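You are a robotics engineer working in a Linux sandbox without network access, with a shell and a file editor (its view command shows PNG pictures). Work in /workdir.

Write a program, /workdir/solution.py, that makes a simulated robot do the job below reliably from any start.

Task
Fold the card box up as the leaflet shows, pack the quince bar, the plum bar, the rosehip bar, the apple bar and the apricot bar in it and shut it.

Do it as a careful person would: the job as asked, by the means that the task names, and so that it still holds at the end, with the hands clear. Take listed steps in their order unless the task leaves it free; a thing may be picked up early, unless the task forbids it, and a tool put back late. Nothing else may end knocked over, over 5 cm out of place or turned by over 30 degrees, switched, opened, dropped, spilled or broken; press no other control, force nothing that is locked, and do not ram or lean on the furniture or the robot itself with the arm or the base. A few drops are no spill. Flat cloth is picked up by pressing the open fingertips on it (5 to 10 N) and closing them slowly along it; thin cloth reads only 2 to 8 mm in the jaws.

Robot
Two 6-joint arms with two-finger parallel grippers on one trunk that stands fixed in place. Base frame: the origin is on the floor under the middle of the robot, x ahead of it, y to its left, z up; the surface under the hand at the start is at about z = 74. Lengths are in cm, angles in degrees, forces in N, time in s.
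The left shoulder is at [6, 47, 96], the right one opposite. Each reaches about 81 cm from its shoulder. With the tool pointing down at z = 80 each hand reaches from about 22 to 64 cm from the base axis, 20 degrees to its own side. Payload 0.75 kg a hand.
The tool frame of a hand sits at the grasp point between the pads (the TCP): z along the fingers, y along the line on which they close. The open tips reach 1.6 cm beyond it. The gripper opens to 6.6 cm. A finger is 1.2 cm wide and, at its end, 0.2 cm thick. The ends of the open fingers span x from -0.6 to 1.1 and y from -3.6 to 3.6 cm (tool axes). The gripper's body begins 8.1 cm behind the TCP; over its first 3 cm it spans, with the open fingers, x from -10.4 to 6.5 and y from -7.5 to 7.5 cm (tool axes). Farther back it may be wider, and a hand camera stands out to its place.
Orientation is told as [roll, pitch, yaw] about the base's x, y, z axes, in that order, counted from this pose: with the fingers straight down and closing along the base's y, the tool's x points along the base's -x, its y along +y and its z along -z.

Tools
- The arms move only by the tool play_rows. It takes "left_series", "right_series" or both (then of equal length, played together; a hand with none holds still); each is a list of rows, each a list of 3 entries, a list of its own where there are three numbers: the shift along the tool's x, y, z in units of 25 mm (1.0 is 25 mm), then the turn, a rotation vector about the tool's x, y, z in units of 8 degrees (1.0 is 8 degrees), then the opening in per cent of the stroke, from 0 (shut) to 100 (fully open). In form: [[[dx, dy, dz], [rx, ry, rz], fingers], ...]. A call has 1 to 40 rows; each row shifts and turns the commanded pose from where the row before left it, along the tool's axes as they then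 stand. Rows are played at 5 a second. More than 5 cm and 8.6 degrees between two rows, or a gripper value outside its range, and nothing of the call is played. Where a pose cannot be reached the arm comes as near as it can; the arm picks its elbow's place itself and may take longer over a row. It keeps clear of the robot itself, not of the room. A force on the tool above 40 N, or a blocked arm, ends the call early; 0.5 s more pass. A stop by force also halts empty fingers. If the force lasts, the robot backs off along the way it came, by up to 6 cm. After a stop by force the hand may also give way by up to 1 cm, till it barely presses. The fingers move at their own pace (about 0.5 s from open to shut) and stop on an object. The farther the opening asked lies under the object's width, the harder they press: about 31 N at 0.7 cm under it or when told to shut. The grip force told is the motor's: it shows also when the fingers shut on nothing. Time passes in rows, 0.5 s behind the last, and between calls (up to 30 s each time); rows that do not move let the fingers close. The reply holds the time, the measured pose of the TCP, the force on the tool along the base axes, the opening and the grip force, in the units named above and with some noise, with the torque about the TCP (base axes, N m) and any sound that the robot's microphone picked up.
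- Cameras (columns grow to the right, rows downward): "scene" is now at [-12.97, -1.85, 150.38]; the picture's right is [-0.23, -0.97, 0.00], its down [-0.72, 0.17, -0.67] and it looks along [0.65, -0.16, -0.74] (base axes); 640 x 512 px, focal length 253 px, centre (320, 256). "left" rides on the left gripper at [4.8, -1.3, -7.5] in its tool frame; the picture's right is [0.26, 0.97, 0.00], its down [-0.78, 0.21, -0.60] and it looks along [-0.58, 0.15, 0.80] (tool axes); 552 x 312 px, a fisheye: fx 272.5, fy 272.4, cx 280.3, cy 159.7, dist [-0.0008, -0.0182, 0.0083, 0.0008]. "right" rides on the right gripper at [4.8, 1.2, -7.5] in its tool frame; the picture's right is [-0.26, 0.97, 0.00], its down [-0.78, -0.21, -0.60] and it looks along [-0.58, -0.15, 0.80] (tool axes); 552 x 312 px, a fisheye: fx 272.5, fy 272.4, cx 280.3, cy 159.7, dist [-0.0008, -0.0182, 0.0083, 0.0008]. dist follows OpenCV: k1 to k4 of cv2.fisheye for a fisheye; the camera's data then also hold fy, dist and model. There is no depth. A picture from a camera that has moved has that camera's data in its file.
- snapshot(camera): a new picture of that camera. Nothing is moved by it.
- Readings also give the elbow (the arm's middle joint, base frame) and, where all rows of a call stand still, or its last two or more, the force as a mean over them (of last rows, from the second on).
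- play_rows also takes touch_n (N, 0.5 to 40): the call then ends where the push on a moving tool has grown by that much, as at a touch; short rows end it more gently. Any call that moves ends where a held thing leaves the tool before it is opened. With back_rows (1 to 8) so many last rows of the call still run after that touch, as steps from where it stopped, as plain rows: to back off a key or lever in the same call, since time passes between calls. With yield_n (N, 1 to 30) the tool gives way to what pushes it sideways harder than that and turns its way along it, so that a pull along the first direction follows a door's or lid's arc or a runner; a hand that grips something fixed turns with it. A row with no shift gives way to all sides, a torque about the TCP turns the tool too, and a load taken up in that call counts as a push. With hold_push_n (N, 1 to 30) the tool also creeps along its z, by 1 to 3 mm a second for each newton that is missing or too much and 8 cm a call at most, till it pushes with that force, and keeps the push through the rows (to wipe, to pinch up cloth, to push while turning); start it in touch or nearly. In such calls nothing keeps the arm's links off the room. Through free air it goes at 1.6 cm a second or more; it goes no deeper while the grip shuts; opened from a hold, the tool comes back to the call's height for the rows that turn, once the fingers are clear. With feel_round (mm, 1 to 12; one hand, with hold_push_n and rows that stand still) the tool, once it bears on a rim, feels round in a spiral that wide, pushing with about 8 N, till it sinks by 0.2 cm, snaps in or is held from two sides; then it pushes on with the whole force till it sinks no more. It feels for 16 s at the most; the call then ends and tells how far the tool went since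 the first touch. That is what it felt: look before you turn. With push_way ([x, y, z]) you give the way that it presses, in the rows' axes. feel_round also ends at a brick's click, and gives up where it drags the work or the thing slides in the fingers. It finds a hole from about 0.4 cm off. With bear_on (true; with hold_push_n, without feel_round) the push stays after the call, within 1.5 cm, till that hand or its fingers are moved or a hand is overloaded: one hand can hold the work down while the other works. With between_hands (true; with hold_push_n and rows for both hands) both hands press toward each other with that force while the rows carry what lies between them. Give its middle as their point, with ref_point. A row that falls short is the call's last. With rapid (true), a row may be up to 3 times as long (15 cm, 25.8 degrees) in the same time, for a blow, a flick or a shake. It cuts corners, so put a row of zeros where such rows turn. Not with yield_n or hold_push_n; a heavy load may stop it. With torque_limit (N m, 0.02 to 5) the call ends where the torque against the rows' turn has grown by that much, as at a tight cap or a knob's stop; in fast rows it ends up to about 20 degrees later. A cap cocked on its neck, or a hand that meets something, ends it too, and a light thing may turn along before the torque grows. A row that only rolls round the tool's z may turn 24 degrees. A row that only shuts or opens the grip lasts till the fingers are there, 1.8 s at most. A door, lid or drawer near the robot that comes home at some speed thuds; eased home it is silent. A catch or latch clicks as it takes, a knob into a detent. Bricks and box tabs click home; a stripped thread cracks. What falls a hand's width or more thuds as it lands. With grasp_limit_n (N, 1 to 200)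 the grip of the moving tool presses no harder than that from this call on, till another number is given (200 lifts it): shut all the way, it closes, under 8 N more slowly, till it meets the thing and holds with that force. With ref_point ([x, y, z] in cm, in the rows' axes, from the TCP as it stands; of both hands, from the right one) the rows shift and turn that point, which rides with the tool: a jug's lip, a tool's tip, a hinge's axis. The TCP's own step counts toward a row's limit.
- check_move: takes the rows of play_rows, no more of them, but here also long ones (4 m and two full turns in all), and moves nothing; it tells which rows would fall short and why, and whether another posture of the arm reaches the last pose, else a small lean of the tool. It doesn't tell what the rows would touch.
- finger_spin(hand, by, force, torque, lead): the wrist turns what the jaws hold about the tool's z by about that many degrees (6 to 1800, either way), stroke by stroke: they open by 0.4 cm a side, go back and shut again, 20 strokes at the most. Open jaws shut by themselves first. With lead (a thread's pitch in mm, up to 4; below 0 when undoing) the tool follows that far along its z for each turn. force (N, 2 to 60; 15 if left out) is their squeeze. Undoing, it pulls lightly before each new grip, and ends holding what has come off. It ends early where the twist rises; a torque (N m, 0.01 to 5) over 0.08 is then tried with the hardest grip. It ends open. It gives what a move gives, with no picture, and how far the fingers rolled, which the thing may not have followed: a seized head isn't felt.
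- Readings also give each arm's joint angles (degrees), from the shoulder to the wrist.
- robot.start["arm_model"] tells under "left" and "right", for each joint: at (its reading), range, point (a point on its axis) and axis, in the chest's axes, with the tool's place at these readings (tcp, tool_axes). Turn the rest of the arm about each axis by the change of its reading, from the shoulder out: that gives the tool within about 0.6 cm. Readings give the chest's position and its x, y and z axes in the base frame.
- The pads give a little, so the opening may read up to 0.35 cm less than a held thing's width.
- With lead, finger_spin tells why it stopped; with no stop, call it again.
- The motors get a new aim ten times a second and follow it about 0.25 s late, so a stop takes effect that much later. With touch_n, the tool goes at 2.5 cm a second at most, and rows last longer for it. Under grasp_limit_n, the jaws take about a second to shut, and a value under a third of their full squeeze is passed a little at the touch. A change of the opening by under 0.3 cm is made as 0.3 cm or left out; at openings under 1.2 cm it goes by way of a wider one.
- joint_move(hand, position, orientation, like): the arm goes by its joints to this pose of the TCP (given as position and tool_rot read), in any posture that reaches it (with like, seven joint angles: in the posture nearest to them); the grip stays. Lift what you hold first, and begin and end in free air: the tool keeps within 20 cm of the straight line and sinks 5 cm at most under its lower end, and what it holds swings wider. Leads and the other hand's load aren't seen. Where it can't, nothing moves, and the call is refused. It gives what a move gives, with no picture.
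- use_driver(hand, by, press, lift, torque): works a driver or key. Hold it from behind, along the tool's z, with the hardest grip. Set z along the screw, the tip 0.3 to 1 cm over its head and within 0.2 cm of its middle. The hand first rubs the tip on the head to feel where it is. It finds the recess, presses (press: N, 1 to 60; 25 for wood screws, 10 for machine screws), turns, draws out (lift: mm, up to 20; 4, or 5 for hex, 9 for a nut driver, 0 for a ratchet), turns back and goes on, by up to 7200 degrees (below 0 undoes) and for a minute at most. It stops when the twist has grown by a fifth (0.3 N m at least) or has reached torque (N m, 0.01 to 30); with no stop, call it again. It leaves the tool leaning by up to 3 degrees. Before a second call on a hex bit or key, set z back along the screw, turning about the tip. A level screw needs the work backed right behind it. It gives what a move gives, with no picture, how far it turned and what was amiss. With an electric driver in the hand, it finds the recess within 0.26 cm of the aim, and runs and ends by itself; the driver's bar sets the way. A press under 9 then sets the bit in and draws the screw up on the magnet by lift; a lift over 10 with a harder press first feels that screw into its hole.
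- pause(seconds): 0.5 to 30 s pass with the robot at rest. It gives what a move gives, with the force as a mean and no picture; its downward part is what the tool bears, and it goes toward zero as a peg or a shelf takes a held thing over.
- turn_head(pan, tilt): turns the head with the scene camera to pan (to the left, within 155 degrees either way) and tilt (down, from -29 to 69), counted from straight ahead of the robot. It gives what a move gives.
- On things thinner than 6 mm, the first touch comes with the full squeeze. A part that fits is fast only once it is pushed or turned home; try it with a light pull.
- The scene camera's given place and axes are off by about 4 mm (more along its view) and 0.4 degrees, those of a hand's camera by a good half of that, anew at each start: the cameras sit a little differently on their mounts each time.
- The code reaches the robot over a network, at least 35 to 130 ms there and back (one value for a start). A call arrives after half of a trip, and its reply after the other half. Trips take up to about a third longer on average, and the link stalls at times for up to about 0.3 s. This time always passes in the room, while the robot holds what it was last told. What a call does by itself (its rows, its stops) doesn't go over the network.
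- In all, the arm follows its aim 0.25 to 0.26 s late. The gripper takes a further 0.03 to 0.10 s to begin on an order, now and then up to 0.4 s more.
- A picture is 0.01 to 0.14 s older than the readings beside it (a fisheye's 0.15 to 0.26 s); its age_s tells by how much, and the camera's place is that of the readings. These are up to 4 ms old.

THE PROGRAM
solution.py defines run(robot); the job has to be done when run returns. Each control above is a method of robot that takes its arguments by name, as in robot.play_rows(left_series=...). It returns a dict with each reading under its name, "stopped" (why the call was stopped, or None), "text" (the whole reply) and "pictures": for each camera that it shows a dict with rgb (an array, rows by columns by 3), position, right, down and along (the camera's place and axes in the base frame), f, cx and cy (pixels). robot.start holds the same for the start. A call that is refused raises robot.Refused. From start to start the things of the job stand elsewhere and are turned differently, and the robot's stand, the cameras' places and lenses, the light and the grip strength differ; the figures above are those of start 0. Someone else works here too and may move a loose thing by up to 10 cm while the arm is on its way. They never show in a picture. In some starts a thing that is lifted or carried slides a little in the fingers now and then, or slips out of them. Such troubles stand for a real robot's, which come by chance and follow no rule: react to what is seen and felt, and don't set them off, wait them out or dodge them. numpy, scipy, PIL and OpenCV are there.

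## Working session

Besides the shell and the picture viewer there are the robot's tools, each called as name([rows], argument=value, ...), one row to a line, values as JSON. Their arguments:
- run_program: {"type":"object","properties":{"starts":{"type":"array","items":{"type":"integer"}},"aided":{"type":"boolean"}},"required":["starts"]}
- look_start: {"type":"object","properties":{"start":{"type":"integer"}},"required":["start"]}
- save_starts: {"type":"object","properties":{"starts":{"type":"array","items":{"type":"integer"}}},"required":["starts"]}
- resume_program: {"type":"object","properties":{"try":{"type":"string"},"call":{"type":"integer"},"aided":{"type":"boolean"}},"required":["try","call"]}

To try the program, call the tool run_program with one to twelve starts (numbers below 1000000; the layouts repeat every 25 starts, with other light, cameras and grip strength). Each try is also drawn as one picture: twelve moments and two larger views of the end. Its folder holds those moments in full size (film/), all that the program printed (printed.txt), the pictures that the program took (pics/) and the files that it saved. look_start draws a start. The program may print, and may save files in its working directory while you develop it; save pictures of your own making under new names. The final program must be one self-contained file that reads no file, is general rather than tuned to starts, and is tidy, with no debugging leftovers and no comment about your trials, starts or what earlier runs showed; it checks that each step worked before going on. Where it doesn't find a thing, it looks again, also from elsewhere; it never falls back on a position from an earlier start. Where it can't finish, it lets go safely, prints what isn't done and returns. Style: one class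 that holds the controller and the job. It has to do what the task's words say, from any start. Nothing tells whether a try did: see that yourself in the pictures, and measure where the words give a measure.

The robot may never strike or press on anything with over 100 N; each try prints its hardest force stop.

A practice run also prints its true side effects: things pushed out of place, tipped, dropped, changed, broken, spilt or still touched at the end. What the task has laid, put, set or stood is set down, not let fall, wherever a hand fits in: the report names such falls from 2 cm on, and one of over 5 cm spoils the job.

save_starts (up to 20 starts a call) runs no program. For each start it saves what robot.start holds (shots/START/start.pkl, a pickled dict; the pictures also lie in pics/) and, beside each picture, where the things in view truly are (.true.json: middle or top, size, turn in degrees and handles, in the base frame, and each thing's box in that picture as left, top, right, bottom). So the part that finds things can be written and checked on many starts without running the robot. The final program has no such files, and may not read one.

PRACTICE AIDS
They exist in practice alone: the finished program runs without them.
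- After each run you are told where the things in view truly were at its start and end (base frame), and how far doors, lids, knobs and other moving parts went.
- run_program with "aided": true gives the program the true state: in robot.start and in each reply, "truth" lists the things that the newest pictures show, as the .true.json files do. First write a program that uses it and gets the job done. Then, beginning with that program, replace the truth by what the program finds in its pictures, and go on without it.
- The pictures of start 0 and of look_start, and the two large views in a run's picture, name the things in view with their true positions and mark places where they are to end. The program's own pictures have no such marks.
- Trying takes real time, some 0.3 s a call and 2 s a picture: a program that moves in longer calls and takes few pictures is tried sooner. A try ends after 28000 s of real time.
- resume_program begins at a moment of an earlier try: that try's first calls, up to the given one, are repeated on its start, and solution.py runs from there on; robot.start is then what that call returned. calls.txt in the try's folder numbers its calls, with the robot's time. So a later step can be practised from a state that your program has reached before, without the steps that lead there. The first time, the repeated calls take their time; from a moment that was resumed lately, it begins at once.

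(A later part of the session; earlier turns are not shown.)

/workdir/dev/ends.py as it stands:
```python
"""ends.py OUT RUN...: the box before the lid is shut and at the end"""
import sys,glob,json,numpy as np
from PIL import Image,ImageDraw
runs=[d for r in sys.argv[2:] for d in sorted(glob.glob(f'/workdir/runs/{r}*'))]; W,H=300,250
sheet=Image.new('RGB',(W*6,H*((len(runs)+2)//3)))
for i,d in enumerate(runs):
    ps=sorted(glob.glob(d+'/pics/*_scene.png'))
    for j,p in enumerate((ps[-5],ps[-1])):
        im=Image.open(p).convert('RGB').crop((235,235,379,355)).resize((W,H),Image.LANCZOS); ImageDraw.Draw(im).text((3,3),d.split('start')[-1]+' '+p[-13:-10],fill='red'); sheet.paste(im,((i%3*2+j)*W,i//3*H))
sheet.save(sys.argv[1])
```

View /tmp/ends.png

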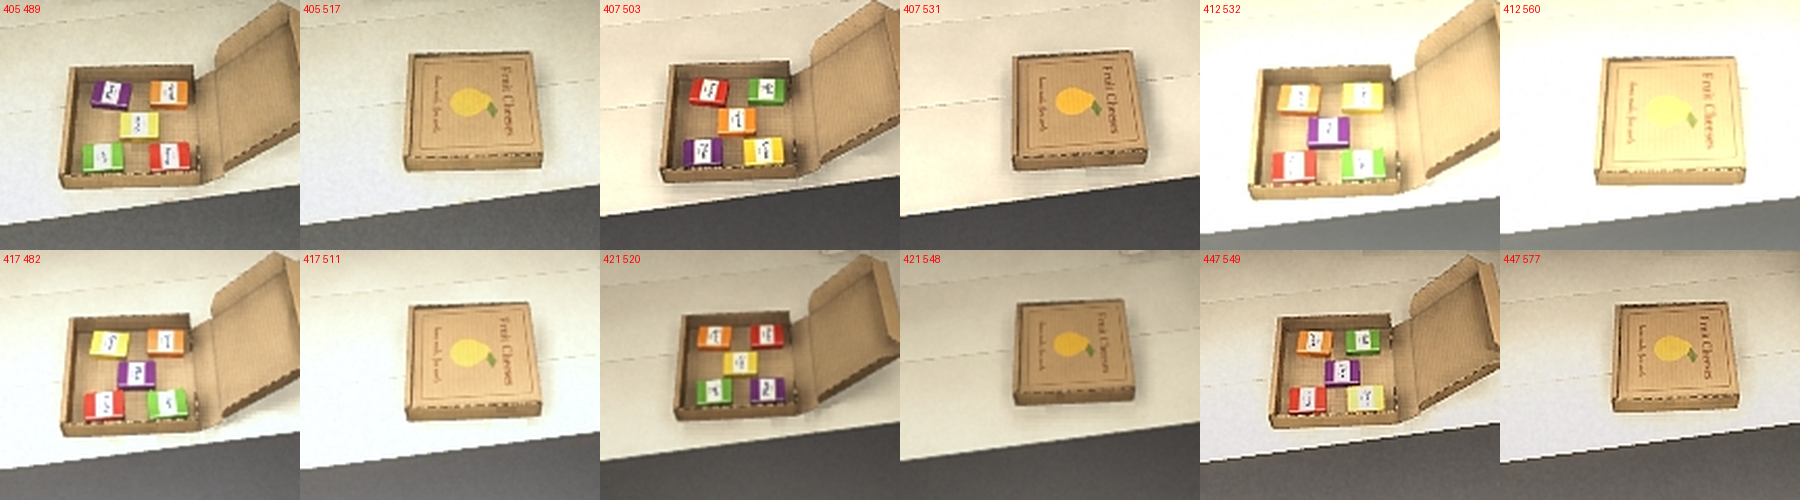

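run_program(starts=[401,402,403,404,406,408,410])

```text
start 401: the program ran to its end; ended at 982 s after 498 calls; force stops 0; side effects: none; picture: runs/088_start401/film.png
truly, at the start (base frame, cm): card box middle [40.8, -24.2, 74.1], turned 167.0 degrees; quince bar middle [53.3, 12.7, 74.9], turned -96.0 degrees; card box inside top [40.8, -24.4, 74.3], turned 167.0 degrees; plum bar middle [31.0, 18.9, 74.9], turned 151.0 degrees; rosehip bar middle [28.3, -2.9, 74.9], turned -118.0 degrees; apple bar middle [48.0, 3.4, 74.9], turned 11.0 degrees; apricot bar middle [58.2, 3.3, 74.9], turned 17.0 degrees; card box right front ear middle [32.7, -10.1, 74.1], turned to 0.0 degrees (shut 90.0, open 0.0); card box right side middle [29.9, -21.6, 74.1], turned to 0.0 degrees (shut 90.0, open 0.0); card box front wall middle [43.5, -12.8, 74.1], turned to -0.0 degrees (shut 90.0, open 0.0); card box wall top middle [44.1, -10.5, 74.1], turned to 0.0 degrees (shut 90.0, open 0.0); card box inner wall middle [44.6, -8.2, 74.1], turned to 0.0 degrees (shut 90.0, open 0.0); card box right back ear middle [27.3, -33.0, 74.1], turned to 0.0 degrees (shut 90.0, open 0.0); card box back wall middle [38.1, -35.6, 74.1], turned to -0.0 degrees (shut 90.0, open 0.0); card box left front ear middle [54.5, -15.2, 74.1], turned to 0.0 degrees (shut 90.0, open 0.0); card box left side middle [51.7, -26.8, 74.1], turned to 0.0 degrees (shut 90.0, open 0.0)
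truly, at the end (base frame, cm): card box middle [35.6, -6.9, 74.1], turned 175.0 degrees; card box inside top [35.6, -7.1, 74.3], turned 175.0 degrees; rosehip bar middle [35.7, -7.0, 75.2], turned 175.0 degrees; card box back wall middle [34.7, -16.5, 76.2], turned to 90.4 degrees (shut 90.0, open 0.0); card box lid middle [35.6, -7.4, 77.9], turned to 91.8 degrees (shut 90.0, open 0.0); card box wall top middle [36.5, 2.4, 78.3], turned to 80.6 degrees (shut 90.0, open 0.0); card box right lid wing middle [26.9, -6.4, 76.3], turned to 87.3 degrees (shut 90.0, open 0.0); iron ring weight middle [32.0, 73.2, 75.3], turned -90.0 degrees; card box front wall middle [36.5, 2.7, 76.2], turned to 89.4 degrees (shut 90.0, open 0.0); card box left lid wing middle [44.3, -8.0, 76.3], turned to 87.3 degrees (shut 90.0, open 0.0); card box right side middle [26.5, -6.1, 76.2], turned to 89.2 degrees (shut 90.0, open 0.0); card box left side middle [44.8, -7.8, 76.2], turned to 89.2 degrees (shut 90.0, open 0.0); card box inner wall middle [36.5, 2.0, 76.3], turned to 98.3 degrees (shut 90.0, open 0.0)
truly, parts that move: card box right front ear turns from 90 (shut) to 0 (open) degrees: 0 at the start, -37.6 to 152.3 on the way, 89.5 at the end; card box right side turns from 90 (shut) to 0 (open) degrees: 0 at the start, 0 to 148.8 on the way, 89.2 at the end; card box front wall turns from 90 (shut) to 0 (open) degrees: -0 at the start, -16.7 to 90.9 on the way, 89.4 at the end; card box wall top turns from 90 (shut) to 0 (open) degrees: 0 at the start, 0 to 97.6 on the way, 80.6 at the end; card box inner wall turns from 90 (shut) to 0 (open) degrees: 0 at the start, 0 to 109.9 on the way, 98.3 at the end; card box right back ear turns from 90 (shut) to 0 (open) degrees: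 0 at the start, -37.5 to 153.1 on the way, 89.8 at the end; card box back wall turns from 90 (shut) to 0 (open) degrees: -0 at the start, -1.1 to 90.6 on the way, 90.4 at the end; card box left front ear turns from 90 (shut) to 0 (open) degrees: 0 at the start, -20.4 to 152 on the way, 89.5 at the end
The box is folded, packed and shut.

start 402: the program ran to its end; ended at 968 s after 489 calls; force stops 0; side effects: none; picture: runs/088_start402/film.png
truly, at the start (base frame, cm): card box middle [32.4, -22.5, 74.1], turned 163.0 degrees; quince bar middle [29.0, 3.3, 74.9], turned -178.0 degrees; card box inside top [32.4, -22.7, 74.3], turned 163.0 degrees; plum bar middle [27.8, 18.1, 74.9], turned -25.0 degrees; rosehip bar middle [46.7, 4.6, 74.9], turned -100.0 degrees; apple bar middle [36.5, 15.4, 74.9], turned -121.0 degrees; apricot bar middle [50.1, 11.2, 74.9], turned 90.0 degrees; card box front wall middle [35.8, -11.3, 74.1], turned to -0.0 degrees (shut 90.0, open 0.0); card box wall top middle [36.5, -9.0, 74.1], turned to 0.0 degrees (shut 90.0, open 0.0); card box inner wall middle [37.2, -6.7, 74.1], turned to 0.0 degrees (shut 90.0, open 0.0); card box right front ear middle [25.2, -7.9, 74.1], turned to 0.0 degrees (shut 90.0, open 0.0); card box right side middle [21.7, -19.2, 74.1], turned to 0.0 degrees (shut 90.0, open 0.0); card box left front ear middle [46.6, -14.4, 74.1], turned to 0.0 degrees (shut 90.0, open 0.0); card box left side middle [43.2, -25.7, 74.1], turned to 0.0 degrees (shut 90.0, open 0.0); card box back wall middle [29.0, -33.7, 74.1], turned to -0.0 degrees (shut 90.0, open 0.0); card box right back ear middle [18.3, -30.4, 74.1], turned to 0.0 degrees (shut 90.0, open 0.0)
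truly, at the end (base frame, cm): card box middle [35.4, -6.8, 74.1], turned 173.0 degrees; quince bar middle [35.6, -7.4, 75.2], turned 172.0 degrees; card box inside top [35.4, -7.0, 74.3], turned 173.0 degrees; plum bar middle [29.5, -11.0, 75.2], turned -5.0 degrees; apricot bar middle [40.1, -13.1, 75.2], turned 167.0 degrees; card box back wall middle [34.1, -16.4, 76.2], turned to 90.4 degrees (shut 90.0, open 0.0); card box left back ear middle [41.0, -16.9, 76.2], turned to 89.8 degrees (shut 90.0, open 0.0); card box right back ear middle [27.4, -15.2, 76.2], turned to 89.8 degrees (shut 90.0, open 0.0); leaflet middle [64.7, -28.9, 87.3], turned -91.0 degrees; card box lid middle [35.3, -7.3, 77.9], turned to 91.8 degrees (shut 90.0, open 0.0); card box wall top middle [36.6, 2.5, 78.3], turned to 81.2 degrees (shut 90.0, open 0.0); card box left lid wing middle [44.1, -8.2, 76.3], turned to 87.3 degrees (shut 90.0, open 0.0); card box left side middle [44.5, -8.0, 76.2], turned to 89.2 degrees (shut 90.0, open 0.0); card box right lid wing middle [26.7, -5.9, 76.3], turned to 87.3 degrees (shut 90.0, open 0.0); card box front wall middle [36.6, 2.8, 76.2], turned to 89.3 degrees (shut 90.0, open 0.0); card box right side middle [26.3, -5.6, 76.2], turned to 89.2 degrees (shut 90.0, open 0.0)
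truly, parts that move: card box front wall turns from 90 (shut) to 0 (open) degrees: -0 at the start, -17.9 to 91 on the way, 89.3 at the end; card box wall top turns from 90 (shut) to 0 (open) degrees: 0 at the start, 0 to 97.5 on the way, 81.2 at the end; card box inner wall turns from 90 (shut) to 0 (open) degrees: 0 at the start, 0 to 110.4 on the way, 97.7 at the end; card box right front ear turns from 90 (shut) to 0 (open) degrees: 0 at the start, -36.6 to 147 on the way, 89.5 at the end; card box right side turns from 90 (shut) to 0 (open) degrees: 0 at the start, 0 to 148.5 on the way, 89.2 at the end; card box left front ear turns from 90 (shut) to 0 (open) degrees: 0 at the start, -18.7 to 148.6 on the way, 89.5 at the end; card box left side turns from 90 (shut) to 0 (open) degrees: 0 at the start, 0 to 142.5 on the way, 89.2 at the end; card box back wall turns from 90 (shut) to 0 (open) degrees: -0 at the start, -1.3 to 90.6 on the way, 90.4 at the end
The box is folded, packed and shut.

start 403: the program ran to its end; ended at 967 s after 472 calls; force stops 0; side effects: none; picture: runs/088_start403/film.png
truly, at the start (base frame, cm): card box middle [38.6, -16.3, 74.1], turned 156.0 degrees; quince bar middle [48.7, 10.2, 74.9], turned -139.0 degrees; card box inside top [38.5, -16.5, 74.3], turned 156.0 degrees; plum bar middle [31.7, 12.1, 74.9], turned 125.0 degrees; rosehip bar middle [54.4, 28.7, 74.9], turned 165.0 degrees; apple bar middle [32.5, 21.2, 74.9], turned 179.0 degrees; apricot bar middle [53.0, 19.3, 74.9], turned -33.0 degrees; card box right side middle [28.3, -11.8, 74.1], turned to 0.0 degrees (shut 90.0, open 0.0); card box right front ear middle [33.2, -0.9, 74.1], turned to 0.0 degrees (shut 90.0, open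 0.0); card box inner wall middle [45.3, -1.3, 74.1], turned to 0.0 degrees (shut 90.0, open 0.0); card box front wall middle [43.3, -5.6, 74.1], turned to -0.0 degrees (shut 90.0, open 0.0); card box wall top middle [44.3, -3.4, 74.1], turned to 0.0 degrees (shut 90.0, open 0.0); card box right back ear middle [23.7, -22.5, 74.1], turned to 0.0 degrees (shut 90.0, open 0.0); card box back wall middle [33.9, -27.0, 74.1], turned to -0.0 degrees (shut 90.0, open 0.0); card box left side middle [48.9, -20.8, 74.1], turned to 0.0 degrees (shut 90.0, open 0.0); card box left front ear middle [53.7, -9.9, 74.1], turned to 0.0 degrees (shut 90.0, open 0.0)
truly, at the end (base frame, cm): card box inside top [35.2, -7.7, 74.3], turned 174.0 degrees; plum bar middle [29.4, -12.4, 75.2], turned -4.0 degrees; rosehip bar middle [35.2, -8.2, 75.2], turned 174.0 degrees; apricot bar middle [40.4, -13.7, 75.2], turned 170.0 degrees; card box back wall middle [34.2, -17.1, 76.2], turned to 90.1 degrees (shut 90.0, open 0.0); card box right back ear middle [27.5, -16.1, 76.2], turned to 89.6 degrees (shut 90.0, open 0.0); card box left back ear middle [41.1, -17.5, 76.2], turned to 89.6 degrees (shut 90.0, open 0.0); card box lid middle [35.2, -8.0, 77.9], turned to 92.1 degrees (shut 90.0, open 0.0); card box wall top middle [36.2, 1.8, 78.3], turned to 80.0 degrees (shut 90.0, open 0.0); card box right lid wing middle [26.5, -6.9, 76.3], turned to 87.3 degrees (shut 90.0, open 0.0); card box left lid wing middle [43.9, -8.7, 76.3], turned to 87.3 degrees (shut 90.0, open 0.0); card box right side middle [26.1, -6.6, 76.2], turned to 89.3 degrees (shut 90.0, open 0.0); card box front wall middle [36.2, 2.1, 76.2], turned to 89.4 degrees (shut 90.0, open 0.0); card box left side middle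 [44.4, -8.5, 76.2], turned to 89.2 degrees (shut 90.0, open 0.0); card box inner wall middle [36.2, 1.4, 76.4], turned to 98.8 degrees (shut 90.0, open 0.0); card box lid flap middle [36.1, 0.7, 76.0], turned to 100.3 degrees (shut 90.0, open 0.0)
truly, parts that move: card box right side turns from 90 (shut) to 0 (open) degrees: 0 at the start, 0 to 147.4 on the way, 89.3 at the end; card box right front ear turns from 90 (shut) to 0 (open) degrees: 0 at the start, -27.4 to 152.7 on the way, 89.5 at the end; card box inner wall turns from 90 (shut) to 0 (open) degrees: 0 at the start, 0 to 110.8 on the way, 98.8 at the end; card box front wall turns from 90 (shut) to 0 (open) degrees: -0 at the start, -15.7 to 90.9 on the way, 89.4 at the end; card box wall top turns from 90 (shut) to 0 (open) degrees: 0 at the start, -0.3 to 97.6 on the way, 80 at the end; card box right back ear turns from 90 (shut) to 0 (open) degrees: 0 at the start, -27.8 to 152.3 on the way, 89.6 at the end; card box back wall turns from 90 (shut) to 0 (open) degrees: -0 at the start, -1.7 to 90.6 on the way, 90.1 at the end; card box left side turns from 90 (shut) to 0 (open) degrees: 0 at the start, 0 to 143.6 on the way, 89.2 at the end
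The box is folded, packed and shut.

start 404: the program ran to its end; ended at 1002 s after 510 calls; force stops 0; side effects: none; picture: runs/088_start404/film.png
truly, at the start (base frame, cm): card box middle [49.3, -24.0, 74.1], turned -178.0 degrees; quince bar middle [44.0, 28.8, 74.9], turned 74.0 degrees; card box inside top [49.3, -24.1, 74.3], turned -178.0 degrees; plum bar middle [64.8, 11.0, 74.9], turned -56.0 degrees; rosehip bar middle [32.4, 9.7, 74.9], turned -48.0 degrees; apple bar middle [52.7, 5.2, 74.9], turned 99.0 degrees; apricot bar middle [40.9, 4.2, 74.9], turned -6.0 degrees; card box right front ear middle [37.7, -12.4, 74.1], turned to 0.0 degrees (shut 90.0, open 0.0); card box right side middle [38.0, -24.3, 74.1], turned to 0.0 degrees (shut 90.0, open 0.0); card box front wall middle [48.9, -12.2, 74.1], turned to -0.0 degrees (shut 90.0, open 0.0); card box wall top middle [48.8, -9.9, 74.1], turned to 0.0 degrees (shut 90.0, open 0.0); card box inner wall middle [48.8, -7.5, 74.1], turned to 0.0 degrees (shut 90.0, open 0.0); card box right back ear middle [38.4, -36.0, 74.1], turned to 0.0 degrees (shut 90.0, open 0.0); card box left front ear middle [60.1, -11.7, 74.1], turned to 0.0 degrees (shut 90.0, open 0.0); card box back wall middle [49.6, -35.7, 74.1], turned to -0.0 degrees (shut 90.0, open 0.0); card box left side middle [60.5, -23.6, 74.1], turned to 0.0 degrees (shut 90.0, open 0.0)
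truly, at the end (base frame, cm): card box middle [35.9, -6.5, 74.1], turned 174.0 degrees; quince bar middle [35.8, -7.4, 75.2], turned 174.0 degrees; card box inside top [35.9, -6.7, 74.3], turned 174.0 degrees; apple bar middle [31.0, -2.0, 75.2], turned -2.0 degrees; card box back wall middle [34.9, -16.1, 76.2], turned to 90.5 degrees (shut 90.0, open 0.0); card box lid middle [35.9, -7.0, 77.9], turned to 91.7 degrees (shut 90.0, open 0.0); card box wall top middle [36.9, 2.8, 78.3], turned to 80.7 degrees (shut 90.0, open 0.0); card box left lid wing middle [44.6, -7.7, 76.3], turned to 87.3 degrees (shut 90.0, open 0.0); card box right lid wing middle [27.2, -5.9, 76.3], turned to 87.3 degrees (shut 90.0, open 0.0); card box front wall middle [37.0, 3.1, 76.2], turned to 89.4 degrees (shut 90.0, open 0.0); card box left side middle [45.1, -7.5, 76.2], turned to 89.2 degrees (shut 90.0, open 0.0); card box right side middle [26.8, -5.6, 76.2], turned to 89.3 degrees (shut 90.0, open 0.0); card box inner wall middle [36.9, 2.4, 76.3], turned to 98.1 degrees (shut 90.0, open 0.0)
truly, parts that move: card box right front ear turns from 90 (shut) to 0 (open) degrees: 0 at the start, -27.2 to 152.2 on the way, 89.5 at the end; card box right side turns from 90 (shut) to 0 (open) degrees: 0 at the start, 0 to 147.3 on the way, 89.3 at the end; card box front wall turns from 90 (shut) to 0 (open) degrees: -0 at the start, -15.7 to 90.9 on the way, 89.4 at the end; card box wall top turns from 90 (shut) to 0 (open) degrees: 0 at the start, 0 to 97.2 on the way, 80.7 at the end; card box inner wall turns from 90 (shut) to 0 (open) degrees: 0 at the start, 0 to 108.4 on the way, 98.1 at the end; card box right back ear turns from 90 (shut) to 0 (open) degrees: 0 at the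 start, -27.6 to 152.9 on the way, 90 at the end; card box left front ear turns from 90 (shut) to 0 (open) degrees: 0 at the start, -17.6 to 151.6 on the way, 89.5 at the end; card box back wall turns from 90 (shut) to 0 (open) degrees: -0 at the start, -1.1 to 90.6 on the way, 90.5 at the end
The box is folded, packed and shut.

start 406: the program ran to its end; ended at 1012 s after 507 calls; force stops 0; side effects: none; picture: runs/088_start406/film.png
truly, at the start (base frame, cm): card box middle [45.7, -14.3, 74.1], turned 165.0 degrees; quince bar middle [50.3, 14.4, 74.9], turned 70.0 degrees; card box inside top [45.6, -14.4, 74.3], turned 165.0 degrees; plum bar middle [60.4, 19.0, 74.9], turned 74.0 degrees; rosehip bar middle [29.9, 17.6, 74.9], turned 21.0 degrees; apple bar middle [42.2, 38.0, 74.9], turned 73.0 degrees; apricot bar middle [38.0, 12.3, 74.9], turned -17.0 degrees; card box right side middle [34.8, -11.4, 74.1], turned to 0.0 degrees (shut 90.0, open 0.0); card box right front ear middle [37.9, 0.1, 74.1], turned to 0.0 degrees (shut 90.0, open 0.0); card box front wall middle [48.7, -2.9, 74.1], turned to -0.0 degrees (shut 90.0, open 0.0); card box right back ear middle [31.9, -22.7, 74.1], turned to 0.0 degrees (shut 90.0, open 0.0); card box wall top middle [49.3, -0.6, 74.1], turned to 0.0 degrees (shut 90.0, open 0.0); card box inner wall middle [49.9, 1.6, 74.1], turned to 0.0 degrees (shut 90.0, open 0.0); card box back wall middle [42.7, -25.6, 74.1], turned to -0.0 degrees (shut 90.0, open 0.0); card box left side middle [56.5, -17.2, 74.1], turned to 0.0 degrees (shut 90.0, open 0.0); card box left front ear middle [59.6, -5.7, 74.1], turned to 0.0 degrees (shut 90.0, open 0.0)
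truly, at the end (base frame, cm): card box middle [35.2, -6.1, 74.1], turned 173.0 degrees; quince bar middle [30.5, -1.5, 75.2], turned 178.0 degrees; card box inside top [35.2, -6.3, 74.3], turned 173.0 degrees; plum bar middle [40.1, -11.6, 75.2], turned -9.0 degrees; rosehip bar middle [41.2, -3.0, 75.2], turned 166.0 degrees; apple bar middle [35.1, -6.7, 75.2], turned 172.0 degrees; apricot bar middle [29.2, -10.3, 75.2], turned 176.0 degrees; card box back wall middle [33.9, -15.7, 76.2], turned to 90.3 degrees (shut 90.0, open 0.0); card box right back ear middle [27.2, -14.5, 76.2], turned to 89.7 degrees (shut 90.0, open 0.0); card box lid middle [35.1, -6.6, 77.9], turned to 91.9 degrees (shut 90.0, open 0.0); card box wall top middle [36.4, 3.2, 78.3], turned to 81.8 degrees (shut 90.0, open 0.0); card box front wall middle [36.4, 3.5, 76.2], turned to 89.3 degrees (shut 90.0, open 0.0); card box right lid wing middle [26.4, -5.2, 76.3], turned to 87.3 degrees (shut 90.0, open 0.0); card box left side middle [44.3, -7.3, 76.2], turned to 89.2 degrees (shut 90.0, open 0.0); card box right side middle [26.1, -4.9, 76.2], turned to 89.3 degrees (shut 90.0, open 0.0); card box inner wall middle [36.3, 2.8, 76.3], turned to 97.1 degrees (shut 90.0, open 0.0)
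truly, parts that move: card box right side turns from 90 (shut) to 0 (open) degrees: 0 at the start, 0 to 146.9 on the way, 89.3 at the end; card box right front ear turns from 90 (shut) to 0 (open) degrees: 0 at the start, -25.8 to 151.8 on the way, 89.5 at the end; card box front wall turns from 90 (shut) to 0 (open) degrees: -0 at the start, -16.4 to 91.1 on the way, 89.3 at the end; card box right back ear turns from 90 (shut) to 0 (open) degrees: 0 at the start, -26.2 to 152.7 on the way, 89.7 at the end; card box wall top turns from 90 (shut) to 0 (open) degrees: 0 at the start, 0 to 96.5 on the way, 81.8 at the end; card box inner wall turns from 90 (shut) to 0 (open) degrees: 0 at the start, 0 to 108.9 on the way, 97.1 at the end; card box back wall turns from 90 (shut) to 0 (open) degrees: -0 at the start, -2.1 to 90.6 on the way, 90.3 at the end; card box left side turns from 90 (shut) to 0 (open) degrees: 0 at the start, 0 to 143.3 on the way, 89.2 at the end
Trouble with the step 'pack the bars': a bar slipped from the fingers.
The box is folded, packed and shut.

start 408: the program ran to its end; ended at 1022 s after 531 calls; force stops 0; side effects: none; picture: runs/088_start408/film.png
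truly, at the start (base frame, cm): card box middle [39.7, -27.7, 74.1], turned -167.0 degrees; quince bar middle [31.0, -3.7, 74.9], turned 27.0 degrees; card box inside top [39.8, -27.8, 74.3], turned -167.0 degrees; plum bar middle [35.6, 9.7, 74.9], turned -11.0 degrees; rosehip bar middle [44.1, -2.1, 74.9], turned -70.0 degrees; apple bar middle [44.7, 10.0, 74.9], turned 159.0 degrees; apricot bar middle [54.2, -3.3, 74.9], turned -15.0 degrees; card box front wall middle [37.0, -16.2, 74.1], turned to -0.0 degrees (shut 90.0, open 0.0); card box left side middle [50.7, -25.1, 74.1], turned to 0.0 degrees (shut 90.0, open 0.0); card box wall top middle [36.5, -13.9, 74.1], turned to 0.0 degrees (shut 90.0, open 0.0); card box right side middle [28.8, -30.2, 74.1], turned to 0.0 degrees (shut 90.0, open 0.0); card box inner wall middle [35.9, -11.6, 74.1], turned to 0.0 degrees (shut 90.0, open 0.0); card box back wall middle [42.4, -39.1, 74.1], turned to -0.0 degrees (shut 90.0, open 0.0); card box left front ear middle [47.9, -13.5, 74.1], turned to 0.0 degrees (shut 90.0, open 0.0); card box right front ear middle [26.1, -18.7, 74.1], turned to 0.0 degrees (shut 90.0, open 0.0); card box left back ear middle [53.3, -36.4, 74.1], turned to 0.0 degrees (shut 90.0, open 0.0)
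truly, at the end (base frame, cm): card box middle [36.0, -7.1, 74.1], turned 173.0 degrees; quince bar middle [35.9, -7.6, 75.2], turned -7.0 degrees; card box inside top [36.0, -7.3, 74.3], turned 173.0 degrees; plum bar middle [40.8, -12.8, 75.2], turned -8.0 degrees; apple bar middle [29.8, -11.9, 75.2], turned -2.0 degrees; card box back wall middle [34.8, -16.7, 76.2], turned to 90.5 degrees (shut 90.0, open 0.0); card box left back ear middle [41.6, -17.3, 76.2], turned to 89.9 degrees (shut 90.0, open 0.0); card box right back ear middle [28.0, -15.5, 76.2], turned to 89.9 degrees (shut 90.0, open 0.0); card box lid middle [35.9, -7.6, 77.9], turned to 91.8 degrees (shut 90.0, open 0.0); card box wall top middle [37.2, 2.1, 78.3], turned to 81.1 degrees (shut 90.0, open 0.0); card box left lid wing middle [44.7, -8.5, 76.3], turned to 87.3 degrees (shut 90.0, open 0.0); card box front wall middle [37.3, 2.5, 76.2], turned to 89.3 degrees (shut 90.0, open 0.0); iron ring weight middle [32.0, 73.2, 75.3], turned -90.0 degrees; card box right lid wing middle [27.3, -6.2, 76.3], turned to 87.3 degrees (shut 90.0, open 0.0); card box left side middle [45.1, -8.3, 76.2], turned to 89.3 degrees (shut 90.0, open 0.0); card box right side middle [26.9, -5.9, 76.2], turned to 89.3 degrees (shut 90.0, open 0.0)
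truly, parts that move: card box front wall turns from 90 (shut) to 0 (open) degrees: -0 at the start, -15.4 to 90.9 on the way, 89.3 at the end; card box left side turns from 90 (shut) to 0 (open) degrees: 0 at the start, 0 to 143.8 on the way, 89.3 at the end; card box wall top turns from 90 (shut) to 0 (open) degrees: 0 at the start, 0 to 97.5 on the way, 81.1 at the end; card box right side turns from 90 (shut) to 0 (open) degrees: 0 at the start, 0 to 147.9 on the way, 89.3 at the end; card box inner wall turns from 90 (shut) to 0 (open) degrees: 0 at the start, 0 to 109.1 on the way, 97.8 at the end; card box back wall turns from 90 (shut) to 0 (open) degrees: -0 at the start, -1 to 90.6 on the way, 90.5 at the end; card box left front ear turns from 90 (shut) to 0 (open) degrees: 0 at the start, -17.6 to 151.9 on the way, 89.5 at the end; card box right front ear turns from 90 (shut) to 0 (open) degrees: 0 at the start, -27.8 to 151.8 on the way, 89.5 at the end
Trouble with the step 'clear the work area': a bar slipped from the fingers.
The box is folded, packed and shut.

start 410: the program ran to its end; ended at 971 s after 493 calls; force stops 0; side effects: none; picture: runs/088_start410/film.png
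truly, at the start (base frame, cm): card box middle [32.5, -24.7, 74.1], turned 180.0 degrees; quince bar middle [31.9, -0.2, 74.9], turned 157.0 degrees; card box inside top [32.5, -24.9, 74.3], turned 180.0 degrees; plum bar middle [41.0, 6.6, 74.9], turned -166.0 degrees; rosehip bar middle [42.2, 24.6, 74.9], turned 146.0 degrees; apple bar middle [47.0, -4.8, 74.9], turned 15.0 degrees; apricot bar middle [32.0, 18.9, 74.9], turned 156.0 degrees; card box left side middle [43.8, -24.7, 74.1], turned to 0.0 degrees (shut 90.0, open 0.0); card box left front ear middle [43.8, -12.8, 74.1], turned to 0.0 degrees (shut 90.0, open 0.0); card box front wall middle [32.6, -13.0, 74.1], turned to -0.0 degrees (shut 90.0, open 0.0); card box wall top middle [32.6, -10.6, 74.1], turned to 0.0 degrees (shut 90.0, open 0.0); card box left back ear middle [43.7, -36.4, 74.1], turned to 0.0 degrees (shut 90.0, open 0.0); card box back wall middle [32.5, -36.4, 74.1], turned to -0.0 degrees (shut 90.0, open 0.0); card box inner wall middle [32.6, -8.2, 74.1], turned to 0.0 degrees (shut 90.0, open 0.0); card box right side middle [21.3, -24.6, 74.1], turned to 0.0 degrees (shut 90.0, open 0.0); leaflet middle [66.3, -26.5, 87.3], turned -82.0 degrees
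truly, at the end (base frame, cm): card box middle [35.4, -6.6, 74.1], turned 174.0 degrees; quince bar middle [35.5, -7.1, 75.2], turned 174.0 degrees; card box inside top [35.4, -6.7, 74.3], turned 174.0 degrees; plum bar middle [40.5, -13.0, 75.2], turned 168.0 degrees; apricot bar middle [29.6, -11.2, 75.2], turned 178.0 degrees; card box back wall middle [34.4, -16.2, 76.2], turned to 90.5 degrees (shut 90.0, open 0.0); card box right back ear middle [27.7, -15.1, 76.2], turned to 89.9 degrees (shut 90.0, open 0.0); card box left back ear middle [41.3, -16.5, 76.2], turned to 89.9 degrees (shut 90.0, open 0.0); card box lid middle [35.4, -7.0, 77.9], turned to 91.8 degrees (shut 90.0, open 0.0); leaflet middle [66.4, -26.5, 87.3], turned -82.0 degrees; card box wall top middle [36.4, 2.7, 78.3], turned to 80.6 degrees (shut 90.0, open 0.0); card box right lid wing middle [26.7, -5.9, 76.3], turned to 87.3 degrees (shut 90.0, open 0.0); card box left lid wing middle [44.1, -7.7, 76.3], turned to 87.3 degrees (shut 90.0, open 0.0); card box right side middle [26.3, -5.6, 76.2], turned to 89.3 degrees (shut 90.0, open 0.0); card box left side middle [44.5, -7.5, 76.2], turned to 89.2 degrees (shut 90.0, open 0.0); card box front wall middle [36.4, 3.1, 76.2], turned to 89.4 degrees (shut 90.0, open 0.0)
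truly, parts that move: card box left side turns from 90 (shut) to 0 (open) degrees: 0 at the start, 0 to 142.8 on the way, 89.2 at the end; card box left front ear turns from 90 (shut) to 0 (open) degrees: 0 at the start, -18.3 to 151.8 on the way, 89.5 at the end; card box front wall turns from 90 (shut) to 0 (open) degrees: -0 at the start, -10.6 to 91.1 on the way, 89.4 at the end; card box wall top turns from 90 (shut) to 0 (open) degrees: 0 at the start, 0 to 98 on the way, 80.6 at the end; card box left back ear turns from 90 (shut) to 0 (open) degrees: 0 at the start, -14.8 to 152.8 on the way, 89.9 at the end; card box back wall turns from 90 (shut) to 0 (open) degrees: -0 at the start, -0.9 to 90.6 on the way, 90.5 at the end; card box inner wall turns from 90 (shut) to 0 (open) degrees: 0 at the start, 0 to 109.4 on the way, 98.3 at the end; card box right side turns from 90 (shut) to 0 (open) degrees: 0 at the start, 0 to 146.2 on the way, 89.3 at the end
Trouble with the step 'clear the work area': a bar slipped from the fingers.
The box is folded, packed and shut.
```

```bash
cd /workdir; python3 dev/ends.py /tmp/ends.png 088
```

```text
(no output)
```

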